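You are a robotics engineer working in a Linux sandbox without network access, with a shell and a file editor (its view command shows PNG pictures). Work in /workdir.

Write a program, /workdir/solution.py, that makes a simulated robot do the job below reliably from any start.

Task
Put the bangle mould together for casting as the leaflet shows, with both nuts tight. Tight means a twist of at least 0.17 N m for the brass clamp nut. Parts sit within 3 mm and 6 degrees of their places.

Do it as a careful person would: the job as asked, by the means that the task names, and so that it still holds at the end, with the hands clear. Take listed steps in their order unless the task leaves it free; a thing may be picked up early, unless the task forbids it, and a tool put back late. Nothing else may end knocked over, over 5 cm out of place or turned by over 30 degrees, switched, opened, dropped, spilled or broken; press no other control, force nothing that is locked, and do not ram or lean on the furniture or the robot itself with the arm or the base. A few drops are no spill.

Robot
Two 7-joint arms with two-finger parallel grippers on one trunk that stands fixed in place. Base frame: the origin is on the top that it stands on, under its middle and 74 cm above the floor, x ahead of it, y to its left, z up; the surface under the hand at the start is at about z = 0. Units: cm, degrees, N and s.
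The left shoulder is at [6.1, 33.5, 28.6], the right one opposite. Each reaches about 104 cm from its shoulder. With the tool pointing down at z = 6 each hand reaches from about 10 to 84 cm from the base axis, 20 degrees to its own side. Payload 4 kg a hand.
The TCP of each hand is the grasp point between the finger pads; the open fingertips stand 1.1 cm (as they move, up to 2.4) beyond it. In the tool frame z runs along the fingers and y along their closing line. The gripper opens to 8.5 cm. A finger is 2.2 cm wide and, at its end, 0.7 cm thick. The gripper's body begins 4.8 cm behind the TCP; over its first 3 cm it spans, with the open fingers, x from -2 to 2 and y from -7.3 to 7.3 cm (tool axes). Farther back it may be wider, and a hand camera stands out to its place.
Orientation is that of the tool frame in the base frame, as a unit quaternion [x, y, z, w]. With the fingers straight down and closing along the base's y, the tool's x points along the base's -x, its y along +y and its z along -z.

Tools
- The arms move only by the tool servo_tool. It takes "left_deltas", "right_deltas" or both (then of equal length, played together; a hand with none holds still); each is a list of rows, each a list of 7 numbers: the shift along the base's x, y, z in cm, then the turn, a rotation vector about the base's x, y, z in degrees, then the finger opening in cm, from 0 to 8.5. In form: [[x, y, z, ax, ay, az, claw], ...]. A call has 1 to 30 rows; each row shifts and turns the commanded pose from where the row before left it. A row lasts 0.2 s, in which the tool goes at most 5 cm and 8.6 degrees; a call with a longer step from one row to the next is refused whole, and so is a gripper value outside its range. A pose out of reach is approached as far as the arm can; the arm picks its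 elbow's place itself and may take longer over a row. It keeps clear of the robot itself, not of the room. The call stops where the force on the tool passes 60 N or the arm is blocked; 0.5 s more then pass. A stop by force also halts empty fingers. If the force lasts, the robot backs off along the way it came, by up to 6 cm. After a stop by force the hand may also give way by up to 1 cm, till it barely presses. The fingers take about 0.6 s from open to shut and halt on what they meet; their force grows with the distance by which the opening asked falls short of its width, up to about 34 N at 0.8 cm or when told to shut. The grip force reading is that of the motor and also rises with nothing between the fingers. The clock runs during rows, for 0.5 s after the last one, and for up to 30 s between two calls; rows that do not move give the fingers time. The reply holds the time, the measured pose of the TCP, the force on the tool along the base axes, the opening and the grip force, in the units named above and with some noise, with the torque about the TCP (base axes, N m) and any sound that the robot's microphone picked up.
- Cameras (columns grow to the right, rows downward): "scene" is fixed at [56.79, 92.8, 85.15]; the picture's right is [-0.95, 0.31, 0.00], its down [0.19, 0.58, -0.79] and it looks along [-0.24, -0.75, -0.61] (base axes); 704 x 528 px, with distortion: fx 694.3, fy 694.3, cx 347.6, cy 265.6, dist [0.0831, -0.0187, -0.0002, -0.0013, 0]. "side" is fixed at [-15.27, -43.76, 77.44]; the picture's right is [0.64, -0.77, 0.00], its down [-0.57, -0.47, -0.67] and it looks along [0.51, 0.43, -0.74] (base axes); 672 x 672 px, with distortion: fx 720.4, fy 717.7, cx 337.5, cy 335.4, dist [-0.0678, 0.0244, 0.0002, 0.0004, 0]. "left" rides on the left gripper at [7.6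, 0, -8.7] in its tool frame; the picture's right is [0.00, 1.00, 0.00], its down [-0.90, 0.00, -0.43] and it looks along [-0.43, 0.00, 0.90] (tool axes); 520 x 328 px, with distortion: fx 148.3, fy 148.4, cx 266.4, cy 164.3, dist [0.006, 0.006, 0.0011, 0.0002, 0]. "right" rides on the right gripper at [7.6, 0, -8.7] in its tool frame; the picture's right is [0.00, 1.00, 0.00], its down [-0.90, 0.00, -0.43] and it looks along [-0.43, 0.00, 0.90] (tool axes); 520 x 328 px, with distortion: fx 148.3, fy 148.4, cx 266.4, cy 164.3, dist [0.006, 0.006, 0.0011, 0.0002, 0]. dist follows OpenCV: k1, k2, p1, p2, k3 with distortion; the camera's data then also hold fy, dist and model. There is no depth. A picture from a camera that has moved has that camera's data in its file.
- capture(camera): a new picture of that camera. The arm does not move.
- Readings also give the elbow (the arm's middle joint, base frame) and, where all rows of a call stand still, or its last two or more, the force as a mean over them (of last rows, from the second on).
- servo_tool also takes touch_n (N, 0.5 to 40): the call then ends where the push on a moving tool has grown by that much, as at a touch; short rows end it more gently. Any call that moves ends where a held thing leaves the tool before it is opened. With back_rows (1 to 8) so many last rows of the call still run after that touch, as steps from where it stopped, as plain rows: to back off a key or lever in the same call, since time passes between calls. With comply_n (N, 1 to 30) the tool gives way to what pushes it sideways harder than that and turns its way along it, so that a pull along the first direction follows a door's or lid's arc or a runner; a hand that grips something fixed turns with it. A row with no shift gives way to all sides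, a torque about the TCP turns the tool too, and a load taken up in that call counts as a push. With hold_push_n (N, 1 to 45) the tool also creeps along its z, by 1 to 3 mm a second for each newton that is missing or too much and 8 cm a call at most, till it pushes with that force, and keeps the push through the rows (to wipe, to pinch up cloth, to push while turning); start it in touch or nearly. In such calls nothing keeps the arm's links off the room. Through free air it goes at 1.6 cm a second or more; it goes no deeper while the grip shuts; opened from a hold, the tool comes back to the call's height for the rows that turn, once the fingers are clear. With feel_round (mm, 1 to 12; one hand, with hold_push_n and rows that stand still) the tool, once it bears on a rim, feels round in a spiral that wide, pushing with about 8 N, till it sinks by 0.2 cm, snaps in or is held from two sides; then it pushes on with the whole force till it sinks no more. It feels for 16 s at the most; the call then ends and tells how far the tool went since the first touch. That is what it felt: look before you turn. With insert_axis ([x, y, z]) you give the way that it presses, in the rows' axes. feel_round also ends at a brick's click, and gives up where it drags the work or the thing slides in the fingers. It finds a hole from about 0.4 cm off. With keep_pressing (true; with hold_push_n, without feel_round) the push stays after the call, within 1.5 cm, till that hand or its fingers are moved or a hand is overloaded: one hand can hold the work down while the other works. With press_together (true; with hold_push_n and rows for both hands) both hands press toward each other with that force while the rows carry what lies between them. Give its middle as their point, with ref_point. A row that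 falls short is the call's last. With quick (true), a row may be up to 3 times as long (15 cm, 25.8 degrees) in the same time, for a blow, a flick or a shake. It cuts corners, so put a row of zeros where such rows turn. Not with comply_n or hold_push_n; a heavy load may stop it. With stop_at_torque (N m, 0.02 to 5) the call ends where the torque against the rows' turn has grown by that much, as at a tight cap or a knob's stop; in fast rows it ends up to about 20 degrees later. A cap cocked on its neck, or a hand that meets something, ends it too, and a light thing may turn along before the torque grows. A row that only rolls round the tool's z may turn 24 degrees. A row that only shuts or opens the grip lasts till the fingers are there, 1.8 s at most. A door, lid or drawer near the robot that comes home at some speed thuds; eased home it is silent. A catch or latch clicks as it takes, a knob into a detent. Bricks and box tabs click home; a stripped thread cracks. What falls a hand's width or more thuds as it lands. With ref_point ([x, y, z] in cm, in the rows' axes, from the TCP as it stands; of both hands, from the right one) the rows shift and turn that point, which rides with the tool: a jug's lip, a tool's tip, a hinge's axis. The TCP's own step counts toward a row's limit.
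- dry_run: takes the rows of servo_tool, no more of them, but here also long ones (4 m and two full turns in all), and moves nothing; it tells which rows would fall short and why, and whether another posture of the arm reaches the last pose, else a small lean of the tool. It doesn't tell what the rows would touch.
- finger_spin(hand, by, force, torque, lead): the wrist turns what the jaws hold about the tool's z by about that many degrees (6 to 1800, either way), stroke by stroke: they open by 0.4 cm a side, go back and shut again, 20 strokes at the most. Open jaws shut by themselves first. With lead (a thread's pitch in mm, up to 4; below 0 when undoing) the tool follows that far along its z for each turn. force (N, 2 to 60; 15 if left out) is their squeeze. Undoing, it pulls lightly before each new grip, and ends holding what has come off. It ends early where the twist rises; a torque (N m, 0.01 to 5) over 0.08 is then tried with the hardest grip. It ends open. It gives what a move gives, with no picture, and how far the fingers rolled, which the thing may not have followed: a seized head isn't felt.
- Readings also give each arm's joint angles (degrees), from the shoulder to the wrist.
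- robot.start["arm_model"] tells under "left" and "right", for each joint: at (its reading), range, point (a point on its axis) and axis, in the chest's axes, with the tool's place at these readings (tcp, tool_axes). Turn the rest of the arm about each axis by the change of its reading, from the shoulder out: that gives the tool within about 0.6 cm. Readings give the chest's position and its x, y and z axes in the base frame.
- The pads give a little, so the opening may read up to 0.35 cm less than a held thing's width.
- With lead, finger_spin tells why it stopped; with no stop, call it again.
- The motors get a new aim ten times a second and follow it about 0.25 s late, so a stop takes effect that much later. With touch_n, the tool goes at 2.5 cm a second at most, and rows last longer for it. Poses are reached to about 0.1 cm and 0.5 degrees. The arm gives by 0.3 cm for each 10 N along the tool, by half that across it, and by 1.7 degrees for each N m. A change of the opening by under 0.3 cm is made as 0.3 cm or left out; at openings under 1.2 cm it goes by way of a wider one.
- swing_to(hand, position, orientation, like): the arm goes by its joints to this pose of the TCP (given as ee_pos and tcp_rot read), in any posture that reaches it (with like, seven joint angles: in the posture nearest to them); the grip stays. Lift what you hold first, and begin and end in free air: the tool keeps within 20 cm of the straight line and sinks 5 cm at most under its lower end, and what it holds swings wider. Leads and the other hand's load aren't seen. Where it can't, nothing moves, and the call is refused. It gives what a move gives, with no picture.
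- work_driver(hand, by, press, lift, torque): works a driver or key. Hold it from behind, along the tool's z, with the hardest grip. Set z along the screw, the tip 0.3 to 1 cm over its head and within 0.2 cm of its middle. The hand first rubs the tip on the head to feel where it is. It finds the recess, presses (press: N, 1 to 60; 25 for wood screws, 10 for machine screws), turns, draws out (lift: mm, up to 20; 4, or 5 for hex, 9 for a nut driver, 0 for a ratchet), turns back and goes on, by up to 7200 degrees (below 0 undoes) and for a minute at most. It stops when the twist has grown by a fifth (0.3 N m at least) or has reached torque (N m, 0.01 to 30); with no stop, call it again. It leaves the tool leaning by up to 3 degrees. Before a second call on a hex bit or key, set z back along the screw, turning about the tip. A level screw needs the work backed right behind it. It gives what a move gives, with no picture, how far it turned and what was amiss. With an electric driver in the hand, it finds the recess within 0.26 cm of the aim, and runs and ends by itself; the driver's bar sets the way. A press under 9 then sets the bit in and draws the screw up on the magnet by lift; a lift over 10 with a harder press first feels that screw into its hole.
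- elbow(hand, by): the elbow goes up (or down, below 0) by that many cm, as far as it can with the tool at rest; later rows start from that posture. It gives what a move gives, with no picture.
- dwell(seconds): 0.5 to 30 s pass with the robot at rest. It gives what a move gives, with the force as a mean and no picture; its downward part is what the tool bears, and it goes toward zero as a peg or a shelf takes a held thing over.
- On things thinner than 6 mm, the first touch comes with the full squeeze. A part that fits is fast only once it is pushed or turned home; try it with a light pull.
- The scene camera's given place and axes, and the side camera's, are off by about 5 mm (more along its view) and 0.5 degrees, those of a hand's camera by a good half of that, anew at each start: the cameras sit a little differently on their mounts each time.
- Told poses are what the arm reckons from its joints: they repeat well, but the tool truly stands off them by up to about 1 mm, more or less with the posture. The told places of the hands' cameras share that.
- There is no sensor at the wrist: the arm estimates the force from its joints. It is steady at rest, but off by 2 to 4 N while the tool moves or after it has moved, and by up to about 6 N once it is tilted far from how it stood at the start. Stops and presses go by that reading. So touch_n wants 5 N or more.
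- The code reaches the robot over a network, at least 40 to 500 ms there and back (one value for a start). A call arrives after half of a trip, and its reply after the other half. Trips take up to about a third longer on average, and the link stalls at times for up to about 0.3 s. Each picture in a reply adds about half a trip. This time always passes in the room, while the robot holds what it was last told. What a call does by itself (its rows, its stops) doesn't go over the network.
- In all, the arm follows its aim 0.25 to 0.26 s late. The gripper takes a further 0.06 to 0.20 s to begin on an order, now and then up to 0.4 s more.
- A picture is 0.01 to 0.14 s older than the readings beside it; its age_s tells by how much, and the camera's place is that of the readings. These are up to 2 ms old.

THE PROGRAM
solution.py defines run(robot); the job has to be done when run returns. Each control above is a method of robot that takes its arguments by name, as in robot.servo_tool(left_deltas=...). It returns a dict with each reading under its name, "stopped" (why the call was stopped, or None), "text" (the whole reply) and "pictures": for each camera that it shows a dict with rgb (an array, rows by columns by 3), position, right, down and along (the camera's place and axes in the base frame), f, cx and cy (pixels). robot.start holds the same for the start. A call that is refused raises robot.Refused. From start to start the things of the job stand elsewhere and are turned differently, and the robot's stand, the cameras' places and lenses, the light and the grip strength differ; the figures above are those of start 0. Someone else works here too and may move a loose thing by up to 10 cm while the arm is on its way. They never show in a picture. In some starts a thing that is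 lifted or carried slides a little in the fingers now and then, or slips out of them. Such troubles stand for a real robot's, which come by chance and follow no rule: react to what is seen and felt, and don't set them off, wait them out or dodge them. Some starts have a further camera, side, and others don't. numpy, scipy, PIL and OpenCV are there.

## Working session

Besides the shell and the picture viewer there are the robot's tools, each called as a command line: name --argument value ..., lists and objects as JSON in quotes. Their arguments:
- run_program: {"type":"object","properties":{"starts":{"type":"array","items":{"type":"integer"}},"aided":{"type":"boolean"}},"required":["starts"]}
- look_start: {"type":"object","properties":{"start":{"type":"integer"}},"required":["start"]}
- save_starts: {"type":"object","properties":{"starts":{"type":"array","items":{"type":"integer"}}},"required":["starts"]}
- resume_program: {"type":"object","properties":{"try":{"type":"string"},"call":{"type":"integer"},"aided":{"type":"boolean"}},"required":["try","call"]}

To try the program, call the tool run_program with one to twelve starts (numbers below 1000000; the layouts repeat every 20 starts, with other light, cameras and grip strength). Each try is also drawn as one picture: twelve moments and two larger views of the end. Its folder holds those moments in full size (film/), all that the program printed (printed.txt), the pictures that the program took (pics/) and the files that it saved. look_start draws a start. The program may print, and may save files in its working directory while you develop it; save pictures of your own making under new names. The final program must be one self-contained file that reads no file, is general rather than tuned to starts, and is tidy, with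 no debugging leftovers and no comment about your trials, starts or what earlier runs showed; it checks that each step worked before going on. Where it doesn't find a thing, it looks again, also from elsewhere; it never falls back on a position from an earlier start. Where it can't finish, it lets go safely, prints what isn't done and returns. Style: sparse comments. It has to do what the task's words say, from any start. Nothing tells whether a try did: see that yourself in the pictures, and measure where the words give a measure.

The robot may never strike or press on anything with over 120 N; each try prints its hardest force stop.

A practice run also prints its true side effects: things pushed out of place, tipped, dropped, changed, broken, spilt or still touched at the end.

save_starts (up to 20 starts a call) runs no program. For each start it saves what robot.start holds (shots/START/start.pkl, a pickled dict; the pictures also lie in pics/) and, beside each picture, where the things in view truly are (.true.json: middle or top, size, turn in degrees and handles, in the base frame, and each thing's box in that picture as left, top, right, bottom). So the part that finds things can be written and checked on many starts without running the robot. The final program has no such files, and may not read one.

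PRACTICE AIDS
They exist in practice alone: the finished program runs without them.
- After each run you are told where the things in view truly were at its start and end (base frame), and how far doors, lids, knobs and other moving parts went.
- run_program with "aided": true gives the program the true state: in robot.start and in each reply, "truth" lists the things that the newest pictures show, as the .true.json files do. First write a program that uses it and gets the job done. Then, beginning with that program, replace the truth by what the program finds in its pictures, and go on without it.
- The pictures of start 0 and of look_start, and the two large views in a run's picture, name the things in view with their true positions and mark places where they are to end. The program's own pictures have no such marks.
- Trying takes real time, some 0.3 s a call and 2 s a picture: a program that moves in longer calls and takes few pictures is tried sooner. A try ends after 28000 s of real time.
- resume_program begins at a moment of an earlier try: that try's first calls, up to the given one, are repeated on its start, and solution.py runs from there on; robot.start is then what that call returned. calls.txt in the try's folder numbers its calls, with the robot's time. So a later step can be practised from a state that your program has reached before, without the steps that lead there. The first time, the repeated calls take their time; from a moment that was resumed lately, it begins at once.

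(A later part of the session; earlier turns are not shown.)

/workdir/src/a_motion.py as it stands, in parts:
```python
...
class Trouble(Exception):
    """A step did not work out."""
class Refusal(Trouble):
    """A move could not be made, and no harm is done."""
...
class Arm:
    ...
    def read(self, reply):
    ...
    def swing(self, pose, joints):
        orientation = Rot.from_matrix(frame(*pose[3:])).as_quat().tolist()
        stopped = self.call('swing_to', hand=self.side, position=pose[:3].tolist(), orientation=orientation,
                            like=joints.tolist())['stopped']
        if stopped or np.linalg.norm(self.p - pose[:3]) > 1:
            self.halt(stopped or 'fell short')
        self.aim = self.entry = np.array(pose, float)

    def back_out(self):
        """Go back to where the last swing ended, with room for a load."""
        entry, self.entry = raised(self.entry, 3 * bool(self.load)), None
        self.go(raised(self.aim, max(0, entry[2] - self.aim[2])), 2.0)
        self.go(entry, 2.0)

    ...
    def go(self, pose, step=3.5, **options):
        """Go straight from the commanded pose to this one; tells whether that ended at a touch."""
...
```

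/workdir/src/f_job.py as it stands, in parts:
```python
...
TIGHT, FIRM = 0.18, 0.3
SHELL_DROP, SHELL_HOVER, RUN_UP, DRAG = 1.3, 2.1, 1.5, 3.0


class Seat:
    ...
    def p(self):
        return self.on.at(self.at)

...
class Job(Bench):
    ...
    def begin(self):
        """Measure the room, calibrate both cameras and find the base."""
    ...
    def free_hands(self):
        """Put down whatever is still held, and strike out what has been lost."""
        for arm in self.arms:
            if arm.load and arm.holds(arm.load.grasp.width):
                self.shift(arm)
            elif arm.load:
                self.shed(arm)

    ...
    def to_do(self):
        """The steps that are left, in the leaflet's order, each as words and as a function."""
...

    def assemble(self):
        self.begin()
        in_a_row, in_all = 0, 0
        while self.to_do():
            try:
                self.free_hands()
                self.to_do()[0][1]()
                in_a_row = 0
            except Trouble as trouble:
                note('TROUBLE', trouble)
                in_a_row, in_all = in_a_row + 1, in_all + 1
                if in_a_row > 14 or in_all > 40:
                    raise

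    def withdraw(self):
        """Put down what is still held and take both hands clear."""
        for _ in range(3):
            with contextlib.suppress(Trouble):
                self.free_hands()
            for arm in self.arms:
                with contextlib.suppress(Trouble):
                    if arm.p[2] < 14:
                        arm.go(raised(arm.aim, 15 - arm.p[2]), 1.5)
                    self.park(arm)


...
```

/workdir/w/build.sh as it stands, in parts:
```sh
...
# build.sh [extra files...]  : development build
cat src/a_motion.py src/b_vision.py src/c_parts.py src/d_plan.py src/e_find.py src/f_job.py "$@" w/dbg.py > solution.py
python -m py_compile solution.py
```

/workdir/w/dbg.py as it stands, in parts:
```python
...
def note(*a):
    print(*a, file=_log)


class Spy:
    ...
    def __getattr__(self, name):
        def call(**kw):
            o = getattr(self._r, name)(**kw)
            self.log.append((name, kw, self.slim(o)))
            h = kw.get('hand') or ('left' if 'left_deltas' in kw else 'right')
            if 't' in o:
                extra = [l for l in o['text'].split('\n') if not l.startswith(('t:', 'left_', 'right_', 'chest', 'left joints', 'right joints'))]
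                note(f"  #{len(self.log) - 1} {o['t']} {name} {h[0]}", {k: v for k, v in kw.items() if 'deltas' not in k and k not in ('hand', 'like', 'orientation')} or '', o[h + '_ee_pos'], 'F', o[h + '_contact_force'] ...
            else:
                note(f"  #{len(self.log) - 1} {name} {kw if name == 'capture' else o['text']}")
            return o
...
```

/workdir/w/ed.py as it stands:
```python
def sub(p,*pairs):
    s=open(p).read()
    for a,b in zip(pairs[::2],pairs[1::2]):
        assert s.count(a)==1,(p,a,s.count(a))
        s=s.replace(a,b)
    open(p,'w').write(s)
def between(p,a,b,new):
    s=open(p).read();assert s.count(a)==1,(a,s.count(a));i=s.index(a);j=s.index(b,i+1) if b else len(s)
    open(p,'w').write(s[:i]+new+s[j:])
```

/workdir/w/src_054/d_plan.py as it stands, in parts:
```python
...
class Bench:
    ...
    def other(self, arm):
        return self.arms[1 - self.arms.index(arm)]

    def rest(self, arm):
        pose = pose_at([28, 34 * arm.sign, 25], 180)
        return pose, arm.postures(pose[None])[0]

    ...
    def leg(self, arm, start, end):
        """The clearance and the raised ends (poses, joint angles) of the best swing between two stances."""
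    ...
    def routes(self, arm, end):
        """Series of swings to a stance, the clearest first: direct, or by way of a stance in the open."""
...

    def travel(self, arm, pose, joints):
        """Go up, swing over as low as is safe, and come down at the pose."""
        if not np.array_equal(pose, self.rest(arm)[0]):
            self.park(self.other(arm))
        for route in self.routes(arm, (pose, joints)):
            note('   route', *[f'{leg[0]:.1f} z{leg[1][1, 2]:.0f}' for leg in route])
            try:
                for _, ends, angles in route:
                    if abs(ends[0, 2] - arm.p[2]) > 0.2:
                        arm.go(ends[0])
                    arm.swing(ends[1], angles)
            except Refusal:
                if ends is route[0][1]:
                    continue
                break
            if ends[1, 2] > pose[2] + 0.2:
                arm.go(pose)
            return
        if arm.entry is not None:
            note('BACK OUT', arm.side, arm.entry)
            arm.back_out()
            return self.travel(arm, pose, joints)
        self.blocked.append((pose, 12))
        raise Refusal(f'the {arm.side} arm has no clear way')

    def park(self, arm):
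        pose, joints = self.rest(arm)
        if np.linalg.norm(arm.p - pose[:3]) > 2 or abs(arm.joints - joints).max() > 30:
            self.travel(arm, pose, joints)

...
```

```bash
cd /workdir; ls -la runs/055_start214 | head -20; du -sh runs/055_start214; grep -n "BACK OUT" runs/055_start214/debug.txt | head -2; n=$(grep -n "BACK OUT" runs/055_start214/debug.txt | head -1 | cut -d: -f1); sed -n "$((n-45)),$((n+16))p" runs/055_start214/debug.txt | cut -c1-220; sed -n 355,385p runs/055_start214/calls.txt | cut -c1-260; df -h . | tail -1
```

```text
total 15084
drwxr-xr-x   4 agent agent     4096 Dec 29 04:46 .
drwxr-xr-x 230 agent agent    12288 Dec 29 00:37 ..
-rw-r--r--   1 agent agent   151323 Jan  1  1970 calls.txt
-rw-r--r--   1 agent agent  1079473 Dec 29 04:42 debug.txt
drwxr-xr-x   2 agent agent     4096 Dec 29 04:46 film
-rw-r--r--   1 agent agent  1474081 Jan  1  1970 film.png
-rw-r--r--   1 agent agent 12602764 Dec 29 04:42 log.pkl
drwxr-xr-x   2 agent agent    12288 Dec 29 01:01 pics
-rw-r--r--   1 agent agent     3562 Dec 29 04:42 printed.txt
-rw-r--r--   1 agent agent    92326 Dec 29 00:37 solution.py
49M	runs/055_start214
557:BACK OUT right [28. -5. 22.  0.  0.  0.]
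563:BACK OUT right [28. -5. 22.  0.  0.  0.]
   gauge -0.0
  #335 1041.1 servo_tool r  [29.22, -0.75, 10.77] F [-0.8, -1.3, -0.9] T [0.26, -0.06, 0.0] w 1.15 23.0 J [54, 28, -1, 112, 1, 40, -55]
  #336 1042.6 servo_tool r  [28.21, 0.64, 9.58] F [0.0, -0.8, 0.5] T [0.1, 0.06, 0.06] w 1.15 22.2 J [56, 30, -1, 112, 1, 38, -57]
  #337 1043.8 servo_tool r  [28.21, 0.65, 9.57] F [-0.2, -0.7, 0.3] T [0.09, 0.04, 0.06] w 1.15 22.7 J [56, 30, -1, 112, 1, 38, -57]
  #338 1046.8 servo_tool r {'touch_n': 7} [28.18, 0.65, 8.0] F [-0.3, -1.9, 2.6] T [0.35, -0.02, 0.11] w 1.15 22.6 J [56, 31, -1, 113, 1, 36, -57] stopped in row 11 (right hand): the force on the tool changed by as much 
   lowered 0 -0.04 [0. 0. 0.] 0.0
  #339 1048.5 servo_tool r  [28.19, 0.65, 8.0] F [-0.3, -1.6, 2.0] T [0.32, -0.03, 0.1] w 2.0 0.1 J [56, 32, -1, 113, 1, 36, -57]
  #340 1050.5 servo_tool r  [28.19, 0.65, 12.55] F [0.9, -0.4, -2.2] T [0.12, 0.32, 0.0] w 2.0 0.0 J [56, 26, -1, 110, 1, 43, -57]
   route 1.3 z13
  #341 1052.1 swing_to r {'position': [21.39136171569666, -5.071876835212233, 13.040020019346676]} [21.38, -5.05, 13.08] F [0.6, 0.4, -0.3] T [-0.03, 0.22, -0.1] w 2.0 0.0 J [60, 17, -2, 125, 1, 38, -62]
  #342 capture {'camera': 'right'}
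  #343 1054.7 servo_tool r  [21.38, 6.51, 13.02] F [-1.3, -1.5, 0.9] T [0.29, -0.06, -0.06] w 8.53 0.1 J [67, 28, -2, 106, 1, 46, -70]
  #344 capture {'camera': 'right'}
  #345 1057.0 servo_tool r  [28.28, 0.65, 13.06] F [-1.0, 0.7, 1.7] T [-0.01, -0.08, -0.05] w 8.53 0.0 J [55, 26, -2, 110, 1, 44, -57]
  #346 capture {'camera': 'right'}
   track plate [ 0.   -0.02  0.  ] 0.01 m0.64 s0.62
   locate vent tube [28.2   0.67  5.13] t0 y-54.7 r0.92 m0.85 c0.77; [28.2   0.66  6.49] t0 y-54.7 r0.56 m0.61 c0.54;
   spigot 3.9999999999596945 -3.9999999999596945
PICK pouring cone right [ 43.67 -33.23   2.8  -24.79 -35.     0.  ] [-22.24  58.59 -25.    85.14   8.79  72.83 152.25]  
   route 1.3 z12
  #347 1071.5 swing_to r {'position': [39.896555708802424, -41.404957672836964, 12.0]} [39.86, -41.4, 12.04] F [-0.6, 0.3, -0.5] T [0.0, 0.17, -0.06] w 8.53 0.0 J [-33, 48, -27, 88, 10, 83, 159]
  #348 1072.8 servo_tool r  [39.93, -41.4, 7.78] F [-0.4, -0.9, 1.2] T [0.24, 0.11, -0.09] w 8.53 0.0 J [-33, 52, -26, 89, 12, 78, 158]
  #349 capture {'camera': 'right'}
  #350 1075.7 servo_tool r  [40.6, -24.76, 7.79] F [-0.2, -2.8, -0.6] T [0.38, 0.25, -0.35] w 8.53 0.1 J [-17, 51, -29, 93, 4, 71, 143]
  #351 capture {'camera': 'right'}
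  #352 1078.1 servo_tool r  [43.65, -33.24, 7.77] F [0.0, -0.3, 1.0] T [0.01, 0.1, -0.05] w 8.53 0.0 J [-24, 54, -28, 85, 8, 78, 151]
  #353 capture {'camera': 'right'}
   locate pouring cone [ 42.03 -32.43   1.06] t76 y-25.0 r0.92 m0.78 c0.93; [ 42.03 -32.43   1.07] t76 y-25.0 r0.85 m0.78 c0.94;
  #354 1084.6 servo_tool r  [43.73, -33.23, 7.76] F [-0.3, -0.9, 1.1] T [0.07, 0.09, -0.03] w 4.28 0.0 J [-24, 54, -28, 84, 8, 78, 151]
  #355 1085.8 servo_tool r  [43.73, -33.23, 7.77] F [-0.1, -1.2, 1.1] T [0.12, 0.11, -0.06] w 4.28 0.1 J [-24, 54, -28, 84, 8, 78, 151]
  #356 1088.4 servo_tool r {'touch_n': 7} [43.72, -33.25, 3.94] F [0.5, -0.6, 4.4] T [0.08, -0.01, -0.12] w 4.28 0.1 J [-23, 58, -26, 85, 9, 74, 151]
  #357 1090.1 servo_tool r {'touch_n': 7} [43.77, -33.27, 3.63] F [-0.2, -1.2, 2.6] T [0.15, 0.0, -0.19] w 4.28 0.1 J [-23, 58, -26, 85, 9, 74, 151] stopped in row 4 (right hand): the force on the tool changed by as much
  #358 1091.3 servo_tool r  [43.76, -33.26, 3.74] F [0.0, -1.6, 2.0] T [0.21, 0.07, -0.24] w 4.28 0.0 J [-23, 58, -26, 85, 9, 74, 151]
  #359 1092.9 servo_tool r  [43.77, -33.26, 3.74] F [0.1, -1.6, 2.1] T [0.22, 0.06, -0.24] w 3.0 19.2 J [-23, 58, -26, 85, 9, 74, 151]
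  #360 capture {'camera': 'right'}
   in hand [-0.14  0.    0.21] 0.0 0.88  [0.88 0.9 ]
  #361 1095.1 servo_tool r  [43.78, -33.23, 6.23] F [-1.0, -2.7, -1.6] T [0.41, 0.16, -0.3] w 3.0 18.3 J [-23, 55, -27, 85, 8, 77, 151]
  #362 capture {'camera': 'right'}
   in hand [ 0.02  0.   -0.03] 0.0 0.84  [0.84 0.84]
   shift 5.9 [ 39.75 -17.51   3.99  90.   -48.89   0.  ]
   route 1.2 z16
  #363 1101.5 servo_tool r  [43.8, -33.25, 16.03] F [0.2, -1.6, -0.5] T [0.3, 0.15, -0.21] w 3.0 19.5 J [-24, 47, -30, 81, 6, 88, 150]
   route 1.3 z22 1.3 z10
  #364 1104.5 servo_tool r  [43.73, -33.22, 10.96] F [0.2, -1.4, 1.8] T [0.11, 0.0, -0.23] w 3.0 18.8 J [-24, 51, -29, 84, 7, 82, 150]
  #365 1108.8 swing_to r {'position': [28.0, -5.0, 22.0]} [28.01, -4.98, 22.01] F [1.1, -2.2, -0.7] T [0.39, 0.26, 0.0] w 3.0 19.0 J [50, 12, -1, 110, 0, 58, 128]
BACK OUT right [28. -5. 22.  0.  0.  0.]
  #366 1110.5 servo_tool r  [28.01, -5.03, 25.0] F [0.1, 0.1, -0.8] T [0.1, 0.18, 0.02] w 3.0 19.2 J [50, 10, -2, 106, 0, 64, 128]
  #367 1111.7 servo_tool r  [28.0, -5.03, 24.97] F [0.1, 0.1, -0.7] T [0.11, 0.19, 0.02] w 3.0 19.0 J [50, 10, -2, 106, 0, 64, 128]
   route 1.3 z10
   route 1.3 z22 1.3 z10
  #368 1114.3 swing_to r {'position': [28.0, -5.0, 22.0]} [28.01, -5.01, 21.99] F [-0.7, -0.7, 1.7] T [0.15, -0.01, 0.0] w 3.0 18.8 J [50, 13, -2, 110, 0, 58, 128]
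BACK OUT right [28. -5. 22.  0.  0.  0.]
  #369 1116.0 servo_tool r  [28.0, -4.99, 25.04] F [0.3, -1.1, -0.2] T [0.26, 0.12, 0.07] w 3.0 19.0 J [49, 10, -2, 106, 0, 64, 128]
  #370 1117.3 servo_tool r  [28.0, -5.0, 24.99] F [0.3, -1.1, -0.3] T [0.25, 0.12, 0.07] w 3.0 18.9 J [49, 10, -2, 106, 0, 64, 128]
   route 1.3 z10
   route 1.3 z22 1.3 z10
  #371 1120.1 swing_to r {'position': [28.0, -5.0, 22.0]} [28.0, -4.99, 21.97] F [-1.0, -1.0, 1.5] T [0.26, 0.02, 0.0] w 3.0 19.5 J [49, 13, -3, 110, 1, 58, 128]
BACK OUT right [28. -5. 22.  0.  0.  0.]
  #372 1121.9 servo_tool r  [28.0, -5.0, 24.99] F [-0.3, -0.2, -0.5] T [0.08, 0.01, 0.07] w 3.0 18.7 J [49, 10, -3, 106, 0, 64, 128]
  #373 1123.1 servo_tool r  [28.0, -5.0, 24.97] F [-0.4, -0.4, -0.5] T [0.11, 0.0, 0.07] w 3.0 19.3 J [49, 10, -3, 106, 0, 64, 128]
   route 1.3 z10
   route 1.3 z22 1.3 z10
355 1085.8 s servo_tool
356 1088.4 s servo_tool
357 1090.1 s servo_tool
358 1091.3 s servo_tool
359 1092.9 s servo_tool
360 1093.2 s capture
361 1095.1 s servo_tool
362 1095.4 s capture
363 1101.5 s servo_tool
364 1104.5 s servo_tool
365 1108.8 s swing_to
366 1110.5 s servo_tool
367 1111.7 s servo_tool
368 1114.3 s swing_to
369 1116.0 s servo_tool
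370 1117.3 s servo_tool
371 1120.1 s swing_to
372 1121.9 s servo_tool
373 1123.1 s servo_tool
374 1125.9 s swing_to
375 1127.7 s servo_tool
376 1128.9 s servo_tool
377 1131.7 s swing_to
378 1133.5 s servo_tool
379 1134.8 s servo_tool
380 1137.6 s swing_to
381 1139.4 s servo_tool
382 1140.7 s servo_tool
383 1143.2 s swing_to
384 1144.9 s servo_tool
385 1146.2 s servo_tool
/dev/vda        252G  8.5G   73G  11% /
```

```bash
cd /workdir; cat w/ed.py; python - <<'E'
s=open('src/d_plan.py').read()
a=s.index("    def travel(self, arm, pose, joints):")
b=s.index("    def park(self, arm):")
new='''    def cross(self, arm, pose, joints):
        """Go up, swing over as low as is safe, and come down at the pose; tells whether there was a way."""
        for route in self.routes(arm, (pose, joints)):
            note('   route', *[f'{leg[0]:.1f} z{leg[1][1, 2]:.0f}' for leg in route])
            try:
                for _, ends, angles in route:
                    if abs(ends[0, 2] - arm.p[2]) > 0.2:
                        arm.go(ends[0])
                    arm.swing(ends[1], angles)
            except Refusal:
                if ends is route[0][1]:
                    continue
                break
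            if ends[1, 2] > pose[2] + 0.2:
                arm.go(pose)
            return True
        return False

    def travel(self, arm, pose, joints):
        """Bring the hand to the pose, with the other one parked; one that is hemmed in backs out first."""
        if not np.array_equal(pose, self.rest(arm)[0]):
            self.park(self.other(arm))
        if self.cross(arm, pose, joints):
            return
        if arm.entry is not None:
            note('BACK OUT', arm.side, arm.entry)
            arm.back_out()
            if self.cross(arm, pose, joints):
                return
        self.blocked.append((pose, 12))
        raise Refusal(f'the {arm.side} arm has no clear way')

'''
open('src/d_plan.py','w').write(s[:a]+new+s[b:])
s=open('w/dbg.py').read()
s=s.replace("""            o = getattr(self._r, name)(**kw)
""","""            try:
                o = getattr(self._r, name)(**kw)
            except self.Refused as e:
                note('  REFUSED', name, {k: np.round(v, 2) if isinstance(v, list) else v for k, v in kw.items() if 'deltas' not in k}, e)
                raise
""")
open('w/dbg.py','w').write(s)
E
cat w/replay.py; time python w/grab.py 055_start214 346; w/build.sh w/res.py
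```

```text
def sub(p,*pairs):
    s=open(p).read()
    for a,b in zip(pairs[::2],pairs[1::2]):
        assert s.count(a)==1,(p,a,s.count(a))
        s=s.replace(a,b)
    open(p,'w').write(s)
def between(p,a,b,new):
    s=open(p).read();assert s.count(a)==1,(a,s.count(a));i=s.index(a);j=s.index(b,i+1) if b else len(s)
    open(p,'w').write(s[:i]+new+s[j:])
import sys,glob,pickle,types,os,time
class Done(BaseException): pass
class Replay:
    class Refused(Exception): pass
    def __init__(s,run,upto=10**9):
        d='runs/'+run;s.log=pickle.load(open(d+'/log.pkl','rb'));s.start=s.log[0][2];s.i=0;s.upto=upto
        import cv2
        s.start=dict(s.start,pictures={c:dict(p,rgb=cv2.imread(f'{d}/pics/000_{c}.png')[...,::-1]) for c,p in s.start['pictures'].items() if c in('left','right')})
        f=[f for f in sorted(glob.glob(d+'/pics/*.png'),key=lambda f:int(f.split('/')[-1].split('_')[0])) if '/000_' not in f]
        s.files=f[-sum(len(o['pictures']) for _,_,o in s.log[1:]):]
    def __getattr__(s,name):
        def call(**kw):
            import cv2
            s.i+=1
            if s.i>=len(s.log) or s.i>s.upto: raise Done('end')
            n,k,o=s.log[s.i]
            if n!=name: raise Done(f'mismatch {s.i} {n} {name}')
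            o=dict(o);o['pictures']={c:dict(p,rgb=cv2.imread(s.files.pop(0))[...,::-1]) for c,p in o['pictures'].items()}
            return o
        return call
def replay(run,upto=10**9,own=True,quiet=True):
    g={}
    src=open(f'runs/{run}/solution.py').read().split("_log = open('debug.txt'")[0] if own else ''.join(open(f).read() for f in sorted(glob.glob('src/*.py')))
    exec(compile(src,'sol','exec'),g);g['np'].set_printoptions(suppress=True,precision=2,linewidth=170)
    r=Replay(run,upto);g['note']=(lambda *a:None) if quiet else (lambda *a:print(r.i,*a));job=g['Job'](r)
    try: job.assemble()
    except (Done,g['Trouble']) as e: print('stopped',r.i,repr(e))
    return g,job
stopped 347 Done('end')
real	1m46.291s
user	1m19.060s
sys	0m0.603s
```

resume_program --try "055_start214" --call 346

```text
start 214: the program ran to its end; ended at 1243 s after 94 calls; force stops 0; side effects: none; picture: runs/056_start214/film.png
truly, at the start (base frame, cm): mould base plate middle [31.1, 2.7, 2.5], turned 126.0 degrees; mould core middle [27.6, 32.2, 3.2], turned 96.0 degrees; pink half shell middle [38.7, 31.7, 1.5], turned -86.0 degrees; pink half shell middle [32.9, 22.1, 1.5], turned -61.0 degrees; blue mould plate middle [39.8, -20.0, 1.6], turned -90.0 degrees; orange pouring cone middle [41.9, -32.4, 1.1], turned -126.0 degrees; green vent tube middle [36.9, -12.2, 2.5], turned -13.0 degrees; brass clamp nut middle [26.7, -28.9, 1.8], turned -142.0 degrees; brass clamp nut middle [28.5, -34.3, 1.3], turned -172.0 degrees; leaflet middle [59.9, -4.9, 13.3], turned -92.0 degrees; grey felt tray middle [35.1, 26.2, 0.6], turned -86.0 degrees; black felt tray middle [35.8, -20.0, 0.9], turned -90.0 degrees
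truly, at the end (base frame, cm): mould base plate middle [31.1, 2.7, 2.5], turned 125.0 degrees; mould core middle [31.1, 2.7, 3.9], turned 50.0 degrees; pink half shell middle [32.8, 0.2, 2.2], turned -55.0 degrees; pink half shell middle [29.4, 5.0, 2.2], turned 125.0 degrees; blue mould plate middle [31.0, 2.7, 4.3], turned -55.0 degrees; orange pouring cone middle [33.9, 4.7, 5.3], turned 85.0 degrees; green vent tube middle [28.2, 0.7, 5.2], turned -26.0 degrees; brass clamp nut middle [28.2, 6.7, 5.3], turned -57.0 degrees; brass clamp nut middle [33.9, -1.3, 5.3], turned -59.0 degrees; grey felt tray middle [35.1, 26.2, 0.6], turned -86.0 degrees; black felt tray middle [35.8, -20.0, 0.9], turned -90.0 degrees
The mould is put together and both nuts are tight.
```

```bash
cd /workdir; grep -n "REFUSED\|BACK OUT\|shift\|route\|TROUBLE\|PICK" runs/056_start214/debug.txt | cut -c1-420 | head -40
```

```text
1:PICK pouring cone right [ 43.67 -33.23   2.8  -24.79 -35.     0.  ] [-22.24  58.59 -25.    85.14   8.79  72.83 152.25]  
2:   route 1.3 z12
22:   shift 5.9 [ 39.75 -17.51   3.94  90.   -48.91   0.  ]
23:   route 1.2 z16
25:  REFUSED swing_to {'hand': 'right', 'position': array([ 39.75, -17.51,  16.  ]), 'orientation': array([-0.64,  0.64, -0.29, -0.29]), 'like': array([  48.85,   44.27,    0.  ,   91.1 ,   29.81,   86.03, -152.39])} it found no way there; nothing moved
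26:   route 1.3 z22 1.3 z10
29:  REFUSED swing_to {'hand': 'right', 'position': array([ 39.75, -17.51,  10.  ]), 'orientation': array([-0.64,  0.64, -0.29, -0.29]), 'like': array([  48.85,   50.45,    0.  ,   92.34,   30.28,   79.61, -156.13])} it found no way there; nothing moved
30:BACK OUT right [28. -5. 22.  0.  0.  0.]
33:   route 1.3 z10
34:  REFUSED swing_to {'hand': 'right', 'position': array([ 39.75, -17.51,  10.  ]), 'orientation': array([-0.64,  0.64, -0.29, -0.29]), 'like': array([  48.85,   50.45,    0.  ,   92.34,   30.28,   79.61, -156.13])} it found no way there; nothing moved
35:   route 1.3 z22 1.3 z10
37:  REFUSED swing_to {'hand': 'right', 'position': array([ 39.75, -17.51,  10.  ]), 'orientation': array([-0.64,  0.64, -0.29, -0.29]), 'like': array([  48.85,   50.45,    0.  ,   92.34,   30.28,   79.61, -156.13])} it found no way there; nothing moved
38:   shift 6.0 [ 40.39 -17.59   3.94  75.   -48.91   0.  ]
39:   route 1.3 z10
40:  REFUSED swing_to {'hand': 'right', 'position': array([ 40.39, -17.59,  10.  ]), 'orientation': array([-0.55,  0.72, -0.25, -0.33]), 'like': array([  43.05,   53.96,    0.  ,   83.06,   23.53,   87.42, -158.83])} it found no way there; nothing moved
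41:   route 1.3 z22 1.3 z10
43:  REFUSED swing_to {'hand': 'right', 'position': array([ 40.39, -17.59,  10.  ]), 'orientation': array([-0.55,  0.72, -0.25, -0.33]), 'like': array([  43.05,   53.96,    0.  ,   83.06,   23.53,   87.42, -158.83])} it found no way there; nothing moved
44:BACK OUT right [28. -5. 22.  0.  0.  0.]
47:   route 1.3 z10
48:  REFUSED swing_to {'hand': 'right', 'position': array([ 40.39, -17.59,  10.  ]), 'orientation': array([-0.55,  0.72, -0.25, -0.33]), 'like': array([  43.05,   53.96,    0.  ,   83.06,   23.53,   87.42, -158.83])} it found no way there; nothing moved
49:   route 1.3 z22 1.3 z10
51:  REFUSED swing_to {'hand': 'right', 'position': array([ 40.39, -17.59,  10.  ]), 'orientation': array([-0.55,  0.72, -0.25, -0.33]), 'like': array([  43.05,   53.96,    0.  ,   83.06,   23.53,   87.42, -158.83])} it found no way there; nothing moved
52:   shift 6.3 [ 40.99 -22.14   3.94 300.   -48.91   0.  ]
53:   route 1.3 z10
59:TROUBLE the pouring cone lies awkwardly
60:PICK pouring cone right [ 40.78 -21.89   3.35 -59.97 -45.    -0.  ] [ -9.87  52.96   0.   103.04 -37.7   62.51 159.42]  
61:   route 1.3 z11
70:TROUBLE the pouring cone keeps moving
71:PICK pouring cone right [ 40.41 -21.19   3.44 -59.7  -40.    -0.  ] [ -7.04  49.56   0.   106.58 -37.49  57.12 157.48]  
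72:   route 1.3 z11
90:   route 1.3 z13
121:   route 1.3 z13
131:   route 1.3 z16
142:   route 1.3 z25
```

```bash
cd /workdir; python - <<'E'
exec(open('w/ed.py').read())
between('src/f_job.py',"    def assemble(self):","    def withdraw(self):",'''    def assemble(self):
        self.begin()
        goes, in_a_row = 0, 0
        while self.to_do():
            if goes == MOST_GOES:
                raise Trouble('too many steps had to be repeated')
            goes += 1
            try:
                self.free_hands()
                self.to_do()[0][1]()
                in_a_row = 0
            except Trouble as trouble:
                note('TROUBLE', trouble)
                in_a_row += 1
                if in_a_row == MOST_IN_A_ROW:
                    raise

''')
sub('src/f_job.py',"SHELL_DROP, SHELL_HOVER, RUN_UP, DRAG = 1.3, 2.1, 1.5, 3.0\n","SHELL_DROP, SHELL_HOVER, RUN_UP, DRAG = 1.3, 2.1, 1.5, 3.0\nMOST_GOES, MOST_IN_A_ROW = 60, 15\n")
E
cp -r src w/src_057; python w/final.py w/solution_057.py; w/build.sh; cat w/s.sh
```

```text
1773 lines; longest [(120, 497), (120, 451), (119, 1571), (119, 1445), (119, 1233), (119, 611), (118, 1552), (118, 612), (118, 376), (118, 145), (117, 1666), (117, 1076), (117, 994), (116, 1401)]
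unused def run
unused arg outline eye
#!/bin/bash
# compact story of a run
w/n.sh $1 "TROUBLE\|PICK\|lowered\|pressed\|CHANGED\|SPIN\|calib\|nut \[\|gauge\|REVIEW\|SQUARE\|DRAG" 400 | python3 -c "
import sys,re
out=[];last=None
for l in sys.stdin:
    w=l.split();n,t=w[0],w[1];r=' '.join(w[2:])
    if w[2]=='PICK':
        m=re.search(r'PICK (.*) (left|right) \[(.*?)\]',r);g=m[3].split();s=f'\n{n} {t} {m[1]} {m[2][0]} {float(g[0]):.0f},{float(g[1]):.0f} y{float(g[3]):.0f} l{float(g[4]):.0f}'+' RELAY'*('RELAY' in r)+(' TURNED'+r.split('CORNER')[1] if 'CORNER' in r else '')
    elif w[2]=='lowered': s=f'{float(w[4]):.1f}' if w[3]!='0' else f'L:{float(w[4]):.1f}'
    elif w[2]=='gauge': s='G:'+w[3]
    elif w[2]=='SQUARE': s=n+' SQ'+r[r.rindex('['):]
    elif w[2]=='DRAG': s=f'\n{n} {t} '+r
    elif w[2]=='REVIEW': s=f'\n{n} {t} REVIEW'
    elif w[2]=='pressed': s=f'P:{float(w[4]):.2f}'
    elif w[2]=='TROUBLE': s=n+' !'+r[8:70]
    elif 'CHANGED' in r: s=n+' CH'+r[7:r.index('CHANGED')]
    elif w[2]=='SPIN': s=f'\n{n} {t} SPIN {w[3]}'
    elif w[2]=='calib': s='cal '+w[3][0]+' %.2f'%float(w[-1])
    elif w[2]=='nut': s='N%.2f/'%float(w[-2])+w[-1]
    else: continue
    if s!=last or w[2]=='lowered': out.append(s)
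    last=s
print(' '.join(out))"
```

run_program --starts '[226,227,228,229,230,231,232,233,234,235,236,237]'

```text
start 226: the program ran to its end; ended at 1065 s after 379 calls; force stops 0; side effects: none; picture: runs/057_start226/film.png
truly, at the start (base frame, cm): mould base plate middle [32.6, 5.5, 2.5], turned 5.0 degrees; mould core middle [28.0, 28.5, 3.2], turned -89.0 degrees; pink half shell middle [38.1, 33.8, 1.5], turned -89.0 degrees; pink half shell middle [38.3, 23.5, 1.5], turned 91.0 degrees; blue mould plate middle [38.3, -12.6, 1.6], turned -107.0 degrees; orange pouring cone middle [29.0, -8.8, 3.1], turned -88.0 degrees; green vent tube middle [29.6, -29.5, 2.0], turned -103.0 degrees; brass clamp nut middle [41.4, -24.4, 1.8], turned 24.0 degrees; brass clamp nut middle [34.0, -23.2, 1.8], turned 148.0 degrees; black felt tray middle [36.7, -15.0, 0.9], turned -88.0 degrees; leaflet middle [61.8, 10.4, 13.3], turned -88.0 degrees; grey felt tray middle [34.2, 28.6, 0.6], turned -89.0 degrees
truly, at the end (base frame, cm): mould base plate middle [32.6, 5.5, 2.5], turned 5.0 degrees; mould core middle [32.6, 5.5, 3.9], turned -119.0 degrees; pink half shell middle [29.7, 5.3, 2.2], turned -175.0 degrees; pink half shell middle [35.6, 5.7, 2.2], turned 5.0 degrees; blue mould plate middle [32.5, 5.5, 4.3], turned 5.0 degrees; orange pouring cone middle [32.3, 8.9, 5.3], turned -87.0 degrees; green vent tube middle [32.8, 2.1, 5.2], turned -56.0 degrees; brass clamp nut middle [37.5, 5.9, 5.3], turned 146.0 degrees; brass clamp nut middle [27.7, 5.0, 5.3], turned 92.0 degrees; grey felt tray middle [34.2, 28.6, 0.6], turned -89.0 degrees; black felt tray middle [36.7, -15.0, 0.9], turned -88.0 degrees; leaflet middle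 [61.8, 10.4, 13.3], turned -88.0 degrees
The mould is put together and both nuts are tight.

start 227: the program ran to its end; ended at 1662 s after 583 calls; force stops 0; side effects: none; picture: runs/057_start227/film.png
truly, at the start (base frame, cm): mould base plate middle [37.2, -1.5, 2.5], turned 103.0 degrees; mould core middle [29.6, 21.0, 3.2], turned -90.0 degrees; pink half shell middle [39.8, 26.2, 1.5], turned -90.0 degrees; pink half shell middle [39.8, 15.8, 1.5], turned 90.0 degrees; blue mould plate middle [39.8, -25.0, 1.6], turned -90.0 degrees; orange pouring cone middle [28.3, -18.5, 3.1], turned -90.0 degrees; green vent tube middle [31.3, -22.4, 2.5], turned -78.0 degrees; brass clamp nut middle [31.9, -27.0, 1.8], turned 155.0 degrees; brass clamp nut middle [38.4, -34.0, 1.8], turned 63.0 degrees; black felt tray middle [35.8, -25.0, 0.9], turned -90.0 degrees; leaflet middle [61.9, -4.8, 13.3], turned -88.0 degrees; grey felt tray middle [35.8, 21.0, 0.6], turned -90.0 degrees
truly, at the end (base frame, cm): mould base plate middle [37.2, -1.5, 2.5], turned 103.0 degrees; mould core middle [37.2, -1.5, 3.9], turned -147.0 degrees; pink half shell middle [37.8, -4.4, 2.2], turned -78.0 degrees; pink half shell middle [36.5, 1.2, 2.2], turned 103.0 degrees; blue mould plate middle [37.2, -1.5, 4.3], turned -77.0 degrees; orange pouring cone middle [40.6, -0.7, 5.3], turned -59.0 degrees; green vent tube middle [33.8, -2.3, 5.2], turned -172.0 degrees; brass clamp nut middle [38.3, -6.3, 5.3], turned -75.0 degrees; brass clamp nut middle [36.1, 3.2, 5.3], turned -162.0 degrees; black felt tray middle [35.7, -25.0, 0.9], turned -90.0 degrees; grey felt tray middle [35.8, 21.0, 0.6], turned -90.0 degrees
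The mould is put together and both nuts are tight.

start 228: the program ran to its end; ended at 1046 s after 389 calls; force stops 0; side effects: none; picture: runs/057_start228/film.png
truly, at the start (base frame, cm): mould base plate middle [33.9, -6.6, 2.5], turned 154.0 degrees; mould core middle [29.6, 16.0, 3.2], turned -90.0 degrees; pink half shell middle [39.8, 21.2, 1.5], turned -90.0 degrees; pink half shell middle [39.8, 10.8, 1.5], turned 90.0 degrees; blue mould plate middle [40.9, -29.2, 1.6], turned -93.0 degrees; orange pouring cone middle [32.8, -22.9, 2.6], turned -66.0 degrees; green vent tube middle [36.9, -38.4, 2.5], turned 65.0 degrees; brass clamp nut middle [27.4, -32.2, 1.8], turned 163.0 degrees; brass clamp nut middle [32.4, -42.8, 1.3], turned -123.0 degrees; leaflet middle [61.6, -7.9, 13.3], turned -87.0 degrees; grey felt tray middle [35.8, 16.0, 0.6], turned -90.0 degrees; black felt tray middle [36.9, -29.0, 0.9], turned -93.0 degrees
truly, at the end (base frame, cm): mould base plate middle [33.8, -6.6, 2.5], turned 154.0 degrees; mould core middle [33.9, -6.6, 3.9], turned -105.0 degrees; pink half shell middle [31.3, -5.3, 2.2], turned 155.0 degrees; pink half shell middle [36.6, -7.9, 2.2], turned -26.0 degrees; blue mould plate middle [33.9, -6.6, 4.3], turned -25.0 degrees; orange pouring cone middle [35.4, -3.5, 5.3], turned 24.0 degrees; green vent tube middle [32.4, -9.8, 5.2], turned 154.0 degrees; brass clamp nut middle [38.3, -8.7, 5.3], turned 104.0 degrees; brass clamp nut middle [29.4, -4.5, 5.3], turned 65.0 degrees; black felt tray middle [36.9, -29.0, 0.9], turned -93.0 degrees; grey felt tray middle [35.8, 16.0, 0.6], turned -90.0 degrees
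The mould is put together and both nuts are tight.

start 229: the program ran to its end; ended at 1116 s after 416 calls; force stops 0; side effects: none; picture: runs/057_start229/film.png
truly, at the start (base frame, cm): mould base plate middle [27.0, 14.7, 2.5], turned 172.0 degrees; mould core middle [18.6, 34.9, 3.2], turned -94.0 degrees; pink half shell middle [29.1, 39.4, 1.5], turned -94.0 degrees; pink half shell middle [28.4, 29.0, 1.5], turned 86.0 degrees; blue mould plate middle [29.0, -7.8, 1.6], turned -88.0 degrees; orange pouring cone middle [19.7, -4.1, 2.6], turned 79.0 degrees; green vent tube middle [28.5, -23.1, 2.0], turned 49.0 degrees; brass clamp nut middle [18.6, -24.1, 1.3], turned 34.0 degrees; brass clamp nut middle [18.9, -17.0, 1.8], turned -121.0 degrees; leaflet middle [49.6, 16.8, 13.3], turned -93.0 degrees; black felt tray middle [25.0, -7.9, 0.9], turned -88.0 degrees; grey felt tray middle [24.8, 34.5, 0.6], turned -94.0 degrees
truly, at the end (base frame, cm): mould base plate middle [27.0, 14.6, 2.5], turned 172.0 degrees; mould core middle [27.0, 14.6, 3.9], turned -154.0 degrees; pink half shell middle [24.2, 15.1, 2.2], turned 173.0 degrees; pink half shell middle [30.0, 14.2, 2.2], turned -7.0 degrees; blue mould plate middle [27.0, 14.6, 4.3], turned -8.0 degrees; orange pouring cone middle [27.6, 18.0, 5.3], turned -116.0 degrees; green vent tube middle [26.6, 11.2, 5.2], turned 65.0 degrees; brass clamp nut middle [22.2, 15.3, 5.3], turned -15.0 degrees; brass clamp nut middle [31.9, 14.0, 5.3], turned -11.0 degrees; grey felt tray middle [24.8, 34.5, 0.6], turned -94.0 degrees; leaflet middle [49.6, 16.8, 13.3], turned -93.0 degrees; black felt tray middle [25.0, -7.9, 0.9], turned -88.0 degrees
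The mould is put together and both nuts are tight.

start 230: the program ran to its end; ended at 1121 s after 418 calls; force stops 0; side effects: none; picture: runs/057_start230/film.png
truly, at the start (base frame, cm): mould base plate middle [19.9, 4.7, 2.5], turned 104.0 degrees; mould core middle [18.8, 24.2, 3.2], turned 38.0 degrees; pink half shell middle [29.8, 31.2, 1.5], turned -90.0 degrees; pink half shell middle [30.0, 18.5, 1.5], turned 90.0 degrees; blue mould plate middle [29.3, -14.5, 1.6], turned -11.0 degrees; orange pouring cone middle [18.0, -11.8, 3.1], turned -88.0 degrees; green vent tube middle [18.7, -34.4, 2.0], turned 132.0 degrees; brass clamp nut middle [27.8, -32.2, 1.3], turned -95.0 degrees; brass clamp nut middle [20.7, -26.2, 1.8], turned -88.0 degrees; leaflet middle [50.5, 11.5, 13.3], turned -87.0 degrees; black felt tray middle [25.7, -18.1, 0.9], turned -88.0 degrees; grey felt tray middle [25.8, 26.0, 0.6], turned -90.0 degrees
truly, at the end (base frame, cm): mould base plate middle [19.9, 4.8, 2.5], turned 104.0 degrees; mould core middle [19.9, 4.8, 3.9], turned 7.0 degrees; pink half shell middle [20.6, 1.8, 2.2], turned -76.0 degrees; pink half shell middle [19.3, 7.6, 2.2], turned 104.0 degrees; blue mould plate middle [19.9, 4.8, 4.3], turned -76.0 degrees; orange pouring cone middle [23.3, 5.6, 5.3], turned -119.0 degrees; green vent tube middle [16.6, 4.0, 5.2], turned -168.0 degrees; brass clamp nut middle [18.8, 9.5, 5.3], turned 168.0 degrees; brass clamp nut middle [21.1, 0.0, 5.3], turned -42.0 degrees; grey felt tray middle [25.8, 26.0, 0.6], turned -90.0 degrees; black felt tray middle [25.7, -18.1, 0.9], turned -88.0 degrees; leaflet middle [50.5, 11.5, 13.3], turned -87.0 degrees
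The mould is put together and both nuts are tight.

start 231: the program ran to its end; ended at 1360 s after 464 calls; force stops 0; side effects: none; picture: runs/057_start231/film.png
truly, at the start (base frame, cm): mould base plate middle [18.9, 6.7, 2.5], turned -54.0 degrees; mould core middle [18.7, 31.7, 3.2], turned -97.0 degrees; pink half shell middle [29.4, 35.6, 1.5], turned -97.0 degrees; pink half shell middle [28.1, 25.3, 1.5], turned 83.0 degrees; blue mould plate middle [29.8, -15.0, 1.6], turned -90.0 degrees; orange pouring cone middle [17.3, -29.6, 2.1], turned -32.0 degrees; green vent tube middle [20.3, -28.0, 0.6], turned -6.0 degrees; brass clamp nut middle [21.2, -22.3, 1.8], turned 27.0 degrees; brass clamp nut middle [22.1, -13.2, 1.8], turned -130.0 degrees; leaflet middle [52.8, 6.8, 13.3], turned -91.0 degrees; black felt tray middle [25.8, -15.0, 0.9], turned -90.0 degrees; grey felt tray middle [24.8, 30.9, 0.6], turned -97.0 degrees
truly, at the end (base frame, cm): mould base plate middle [18.9, 6.8, 2.5], turned -55.0 degrees; mould core middle [18.9, 6.8, 3.9], turned -158.0 degrees; pink half shell middle [17.3, 9.2, 2.2], turned 125.0 degrees; pink half shell middle [20.6, 4.3, 2.2], turned -54.0 degrees; blue mould plate middle [18.9, 6.8, 4.3], turned 125.0 degrees; orange pouring cone middle [16.0, 4.8, 5.3], turned -60.0 degrees; green vent tube middle [21.7, 8.8, 5.2], turned -82.0 degrees; brass clamp nut middle [16.1, 10.8, 5.3], turned -72.0 degrees; brass clamp nut middle [21.7, 2.8, 5.3], turned -107.0 degrees; grey felt tray middle [24.8, 30.9, 0.6], turned -97.0 degrees; black felt tray middle [25.8, -15.0, 0.9], turned -90.0 degrees; leaflet middle [52.8, 6.8, 13.3], turned -91.0 degrees
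The mould is put together and both nuts are tight.

start 232: the program ran to its end; ended at 1056 s after 379 calls; force stops 0; side effects: none; picture: runs/057_start232/film.png
truly, at the start (base frame, cm): mould base plate middle [23.9, 8.8, 2.5], turned 175.0 degrees; mould core middle [18.6, 34.8, 3.2], turned 153.0 degrees; pink half shell middle [29.5, 33.9, 1.5], turned -84.0 degrees; pink half shell middle [30.6, 23.6, 1.5], turned 96.0 degrees; blue mould plate middle [29.8, -15.0, 1.6], turned -90.0 degrees; orange pouring cone middle [17.0, -29.9, 2.1], turned 106.0 degrees; green vent tube middle [27.9, -24.9, 2.5], turned -38.0 degrees; brass clamp nut middle [24.6, -6.3, 1.8], turned 95.0 degrees; brass clamp nut middle [28.7, -29.5, 1.3], turned -40.0 degrees; leaflet middle [51.0, -0.3, 13.3], turned -92.0 degrees; grey felt tray middle [26.0, 28.3, 0.6], turned -84.0 degrees; black felt tray middle [25.8, -15.0, 0.9], turned -90.0 degrees
truly, at the end (base frame, cm): mould base plate middle [23.9, 8.8, 2.5], turned 175.0 degrees; mould core middle [23.9, 8.8, 3.9], turned 78.0 degrees; pink half shell middle [20.9, 9.1, 2.2], turned 176.0 degrees; pink half shell middle [26.9, 8.5, 2.2], turned -5.0 degrees; blue mould plate middle [23.9, 8.8, 4.3], turned -5.0 degrees; orange pouring cone middle [24.2, 12.2, 5.3], turned 46.0 degrees; green vent tube middle [23.6, 5.4, 5.2], turned -25.0 degrees; brass clamp nut middle [28.8, 8.4, 5.3], turned 61.0 degrees; brass clamp nut middle [19.0, 9.2, 5.3], turned -44.0 degrees; grey felt tray middle [26.0, 28.3, 0.6], turned -84.0 degrees; black felt tray middle [25.8, -15.0, 0.9], turned -90.0 degrees; leaflet middle [51.0, -0.3, 13.3], turned -92.0 degrees
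The mould is put together and both nuts are tight.

start 233: the program ran to its end; ended at 1074 s after 408 calls; force stops 0; side effects: none; picture: runs/057_start233/film.png
truly, at the start (base frame, cm): mould base plate middle [24.5, -6.2, 2.5], turned 119.0 degrees; mould core middle [24.6, 16.0, 3.2], turned -90.0 degrees; pink half shell middle [34.8, 21.2, 1.5], turned -90.0 degrees; pink half shell middle [34.8, 10.8, 1.5], turned 90.0 degrees; blue mould plate middle [35.3, -31.8, 1.6], turned -103.0 degrees; orange pouring cone middle [23.3, -23.5, 3.1], turned -90.0 degrees; green vent tube middle [28.2, -21.1, 2.5], turned 140.0 degrees; brass clamp nut middle [21.6, -36.9, 1.8], turned 27.0 degrees; brass clamp nut middle [23.7, -45.0, 1.3], turned -40.0 degrees; leaflet middle [58.4, -8.9, 13.3], turned -89.0 degrees; black felt tray middle [30.9, -30.0, 0.9], turned -90.0 degrees; grey felt tray middle [30.8, 16.0, 0.6], turned -90.0 degrees
truly, at the end (base frame, cm): mould base plate middle [24.5, -6.1, 2.5], turned 119.0 degrees; mould core middle [24.5, -6.1, 3.9], turned -135.0 degrees; pink half shell middle [23.0, -3.6, 2.2], turned 118.0 degrees; pink half shell middle [25.9, -8.7, 2.2], turned -62.0 degrees; blue mould plate middle [24.5, -6.0, 4.3], turned -61.0 degrees; orange pouring cone middle [27.5, -4.4, 5.3], turned -90.0 degrees; green vent tube middle [21.5, -7.7, 5.2], turned -160.0 degrees; brass clamp nut middle [26.8, -10.4, 5.3], turned 123.0 degrees; brass clamp nut middle [22.1, -1.8, 5.3], turned 85.0 degrees; black felt tray middle [30.8, -30.0, 0.9], turned -90.0 degrees; grey felt tray middle [30.8, 16.0, 0.6], turned -90.0 degrees; leaflet middle [58.4, -8.9, 13.3], turned -89.0 degrees
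The mould is put together and both nuts are tight.

start 234: the program ran to its end; ended at 1181 s after 424 calls; force stops 0; side effects: none; picture: runs/057_start234/film.png
truly, at the start (base frame, cm): mould base plate middle [31.1, 2.7, 2.5], turned 126.0 degrees; mould core middle [27.6, 32.2, 3.2], turned 96.0 degrees; pink half shell middle [38.6, 31.7, 1.5], turned -86.0 degrees; pink half shell middle [32.9, 22.1, 1.5], turned -61.0 degrees; blue mould plate middle [39.8, -20.0, 1.6], turned -90.0 degrees; orange pouring cone middle [41.9, -32.4, 1.1], turned -126.0 degrees; green vent tube middle [36.9, -12.2, 2.5], turned -13.0 degrees; brass clamp nut middle [26.7, -28.9, 1.8], turned -142.0 degrees; brass clamp nut middle [28.5, -34.3, 1.3], turned -171.0 degrees; leaflet middle [59.9, -4.8, 13.3], turned -92.0 degrees; grey felt tray middle [35.1, 26.2, 0.6], turned -86.0 degrees; black felt tray middle [35.8, -20.0, 0.9], turned -90.0 degrees
truly, at the end (base frame, cm): mould base plate middle [31.1, 2.7, 2.5], turned 126.0 degrees; mould core middle [31.1, 2.7, 3.9], turned 50.0 degrees; pink half shell middle [32.8, 0.3, 2.2], turned -54.0 degrees; pink half shell middle [29.4, 5.1, 2.2], turned 126.0 degrees; blue mould plate middle [31.1, 2.7, 4.3], turned -55.0 degrees; orange pouring cone middle [33.9, 4.7, 5.3], turned 84.0 degrees; green vent tube middle [28.3, 0.6, 5.2], turned -88.0 degrees; brass clamp nut middle [28.2, 6.7, 5.3], turned -55.0 degrees; brass clamp nut middle [33.9, -1.3, 5.3], turned -57.0 degrees; grey felt tray middle [35.1, 26.2, 0.6], turned -86.0 degrees; black felt tray middle [35.8, -20.0, 0.9], turned -90.0 degrees
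The mould is put together and both nuts are tight.

start 235: the program ran to its end; ended at 1130 s after 418 calls; force stops 0; side effects: none; picture: runs/057_start235/film.png
truly, at the start (base frame, cm): mould base plate middle [22.8, -2.7, 2.5], turned -169.0 degrees; mould core middle [18.3, 21.4, 3.2], turned -98.0 degrees; pink half shell middle [28.5, 23.6, 1.5], turned -94.0 degrees; pink half shell middle [27.7, 13.2, 1.5], turned 86.0 degrees; blue mould plate middle [29.3, -24.3, 1.6], turned -91.0 degrees; orange pouring cone middle [21.6, -20.5, 2.6], turned 87.0 degrees; green vent tube middle [30.7, -32.5, 2.5], turned -112.0 degrees; brass clamp nut middle [21.0, -25.4, 1.8], turned 4.0 degrees; brass clamp nut middle [23.2, -39.5, 1.3], turned -9.0 degrees; leaflet middle [50.0, -4.8, 13.3], turned -93.0 degrees; black felt tray middle [25.3, -24.2, 0.9], turned -91.0 degrees
truly, at the end (base frame, cm): mould base plate middle [22.8, -2.7, 2.5], turned -169.0 degrees; mould core middle [22.7, -2.7, 3.9], turned -113.0 degrees; pink half shell middle [19.8, -3.3, 2.2], turned -170.0 degrees; pink half shell middle [25.6, -2.0, 2.2], turned 10.0 degrees; blue mould plate middle [22.7, -2.7, 4.3], turned 12.0 degrees; orange pouring cone middle [22.0, 0.7, 5.3], turned 145.0 degrees; green vent tube middle [23.4, -6.1, 5.2], turned 23.0 degrees; brass clamp nut middle [18.0, -3.7, 5.3], turned -75.0 degrees; brass clamp nut middle [27.6, -1.7, 5.3], turned 23.0 degrees; black felt tray middle [25.3, -24.2, 0.9], turned -91.0 degrees; grey felt tray middle [24.1, 18.7, 0.6], turned -94.0 degrees; leaflet middle [50.0, -4.8, 13.3], turned -93.0 degrees
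The mould is put together and both nuts are tight.

start 236: the program ran to its end; ended at 1172 s after 391 calls; force stops 0; side effects: none; picture: runs/057_start236/film.png
truly, at the start (base frame, cm): mould base plate middle [33.2, -0.9, 2.5], turned 44.0 degrees; mould core middle [23.2, 14.8, 3.2], turned -46.0 degrees; pink half shell middle [33.1, 25.7, 1.5], turned -170.0 degrees; pink half shell middle [34.6, 15.3, 1.5], turned 88.0 degrees; blue mould plate middle [33.5, -25.4, 1.6], turned 159.0 degrees; orange pouring cone middle [23.7, -16.4, 3.1], turned -94.0 degrees; green vent tube middle [26.2, -38.1, 2.0], turned -112.0 degrees; brass clamp nut middle [21.8, -38.0, 1.3], turned -173.0 degrees; brass clamp nut middle [34.5, -37.8, 1.3], turned -173.0 degrees; leaflet middle [56.8, -0.4, 13.3], turned -88.0 degrees; black felt tray middle [30.7, -23.4, 0.9], turned -94.0 degrees; grey felt tray middle [30.7, 20.6, 0.6], turned -92.0 degrees
truly, at the end (base frame, cm): mould base plate middle [33.2, -0.9, 2.5], turned 44.0 degrees; mould core middle [33.2, -0.9, 3.9], turned -17.0 degrees; pink half shell middle [31.0, -3.0, 2.2], turned -136.0 degrees; pink half shell middle [35.4, 1.1, 2.2], turned 44.0 degrees; blue mould plate middle [33.2, -0.9, 4.3], turned -137.0 degrees; orange pouring cone middle [35.6, -3.4, 5.3], turned 115.0 degrees; green vent tube middle [30.8, 1.6, 5.2], turned 37.0 degrees; brass clamp nut middle [29.7, -4.3, 5.3], turned -133.0 degrees; brass clamp nut middle [36.7, 2.5, 5.3], turned -178.0 degrees; black felt tray middle [30.7, -23.4, 0.9], turned -94.0 degrees; grey felt tray middle [30.7, 20.6, 0.6], turned -92.0 degrees
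The mould is put together and both nuts are tight.

start 237: the program ran to its end; ended at 1019 s after 380 calls; force stops 0; side effects: none; picture: runs/057_start237/film.png
truly, at the start (base frame, cm): mould base plate middle [29.7, 10.3, 2.5], turned -92.0 degrees; mould core middle [23.8, 26.3, 3.2], turned -126.0 degrees; pink half shell middle [34.8, 36.2, 1.5], turned -90.0 degrees; pink half shell middle [34.8, 25.8, 1.5], turned 90.0 degrees; blue mould plate middle [34.5, -13.2, 1.6], turned -85.0 degrees; orange pouring cone middle [26.0, -30.1, 2.1], turned -29.0 degrees; green vent tube middle [30.2, -21.7, 2.5], turned 42.0 degrees; brass clamp nut middle [21.9, -22.9, 1.8], turned 19.0 degrees; brass clamp nut middle [34.8, -22.8, 1.8], turned -121.0 degrees; leaflet middle [55.7, 15.8, 13.3], turned -92.0 degrees; grey felt tray middle [30.8, 31.0, 0.6], turned -90.0 degrees; black felt tray middle [30.5, -13.6, 0.9], turned -85.0 degrees
truly, at the end (base frame, cm): mould base plate middle [29.6, 10.3, 2.5], turned -92.0 degrees; mould core middle [29.6, 10.2, 3.9], turned -156.0 degrees; pink half shell middle [29.5, 7.3, 2.2], turned -92.0 degrees; pink half shell middle [29.7, 13.2, 2.2], turned 89.0 degrees; blue mould plate middle [29.6, 10.3, 4.3], turned -92.0 degrees; orange pouring cone middle [33.1, 10.2, 5.3], turned -43.0 degrees; green vent tube middle [26.2, 10.4, 5.2], turned 88.0 degrees; brass clamp nut middle [29.8, 15.2, 5.3], turned -121.0 degrees; brass clamp nut middle [29.5, 5.4, 5.3], turned -44.0 degrees; grey felt tray middle [30.8, 31.0, 0.6], turned -90.0 degrees; black felt tray middle [30.5, -13.6, 0.9], turned -86.0 degrees; leaflet middle [55.7, 15.8, 13.3], turned -92.0 degrees
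The mould is put together and both nuts are tight.
```

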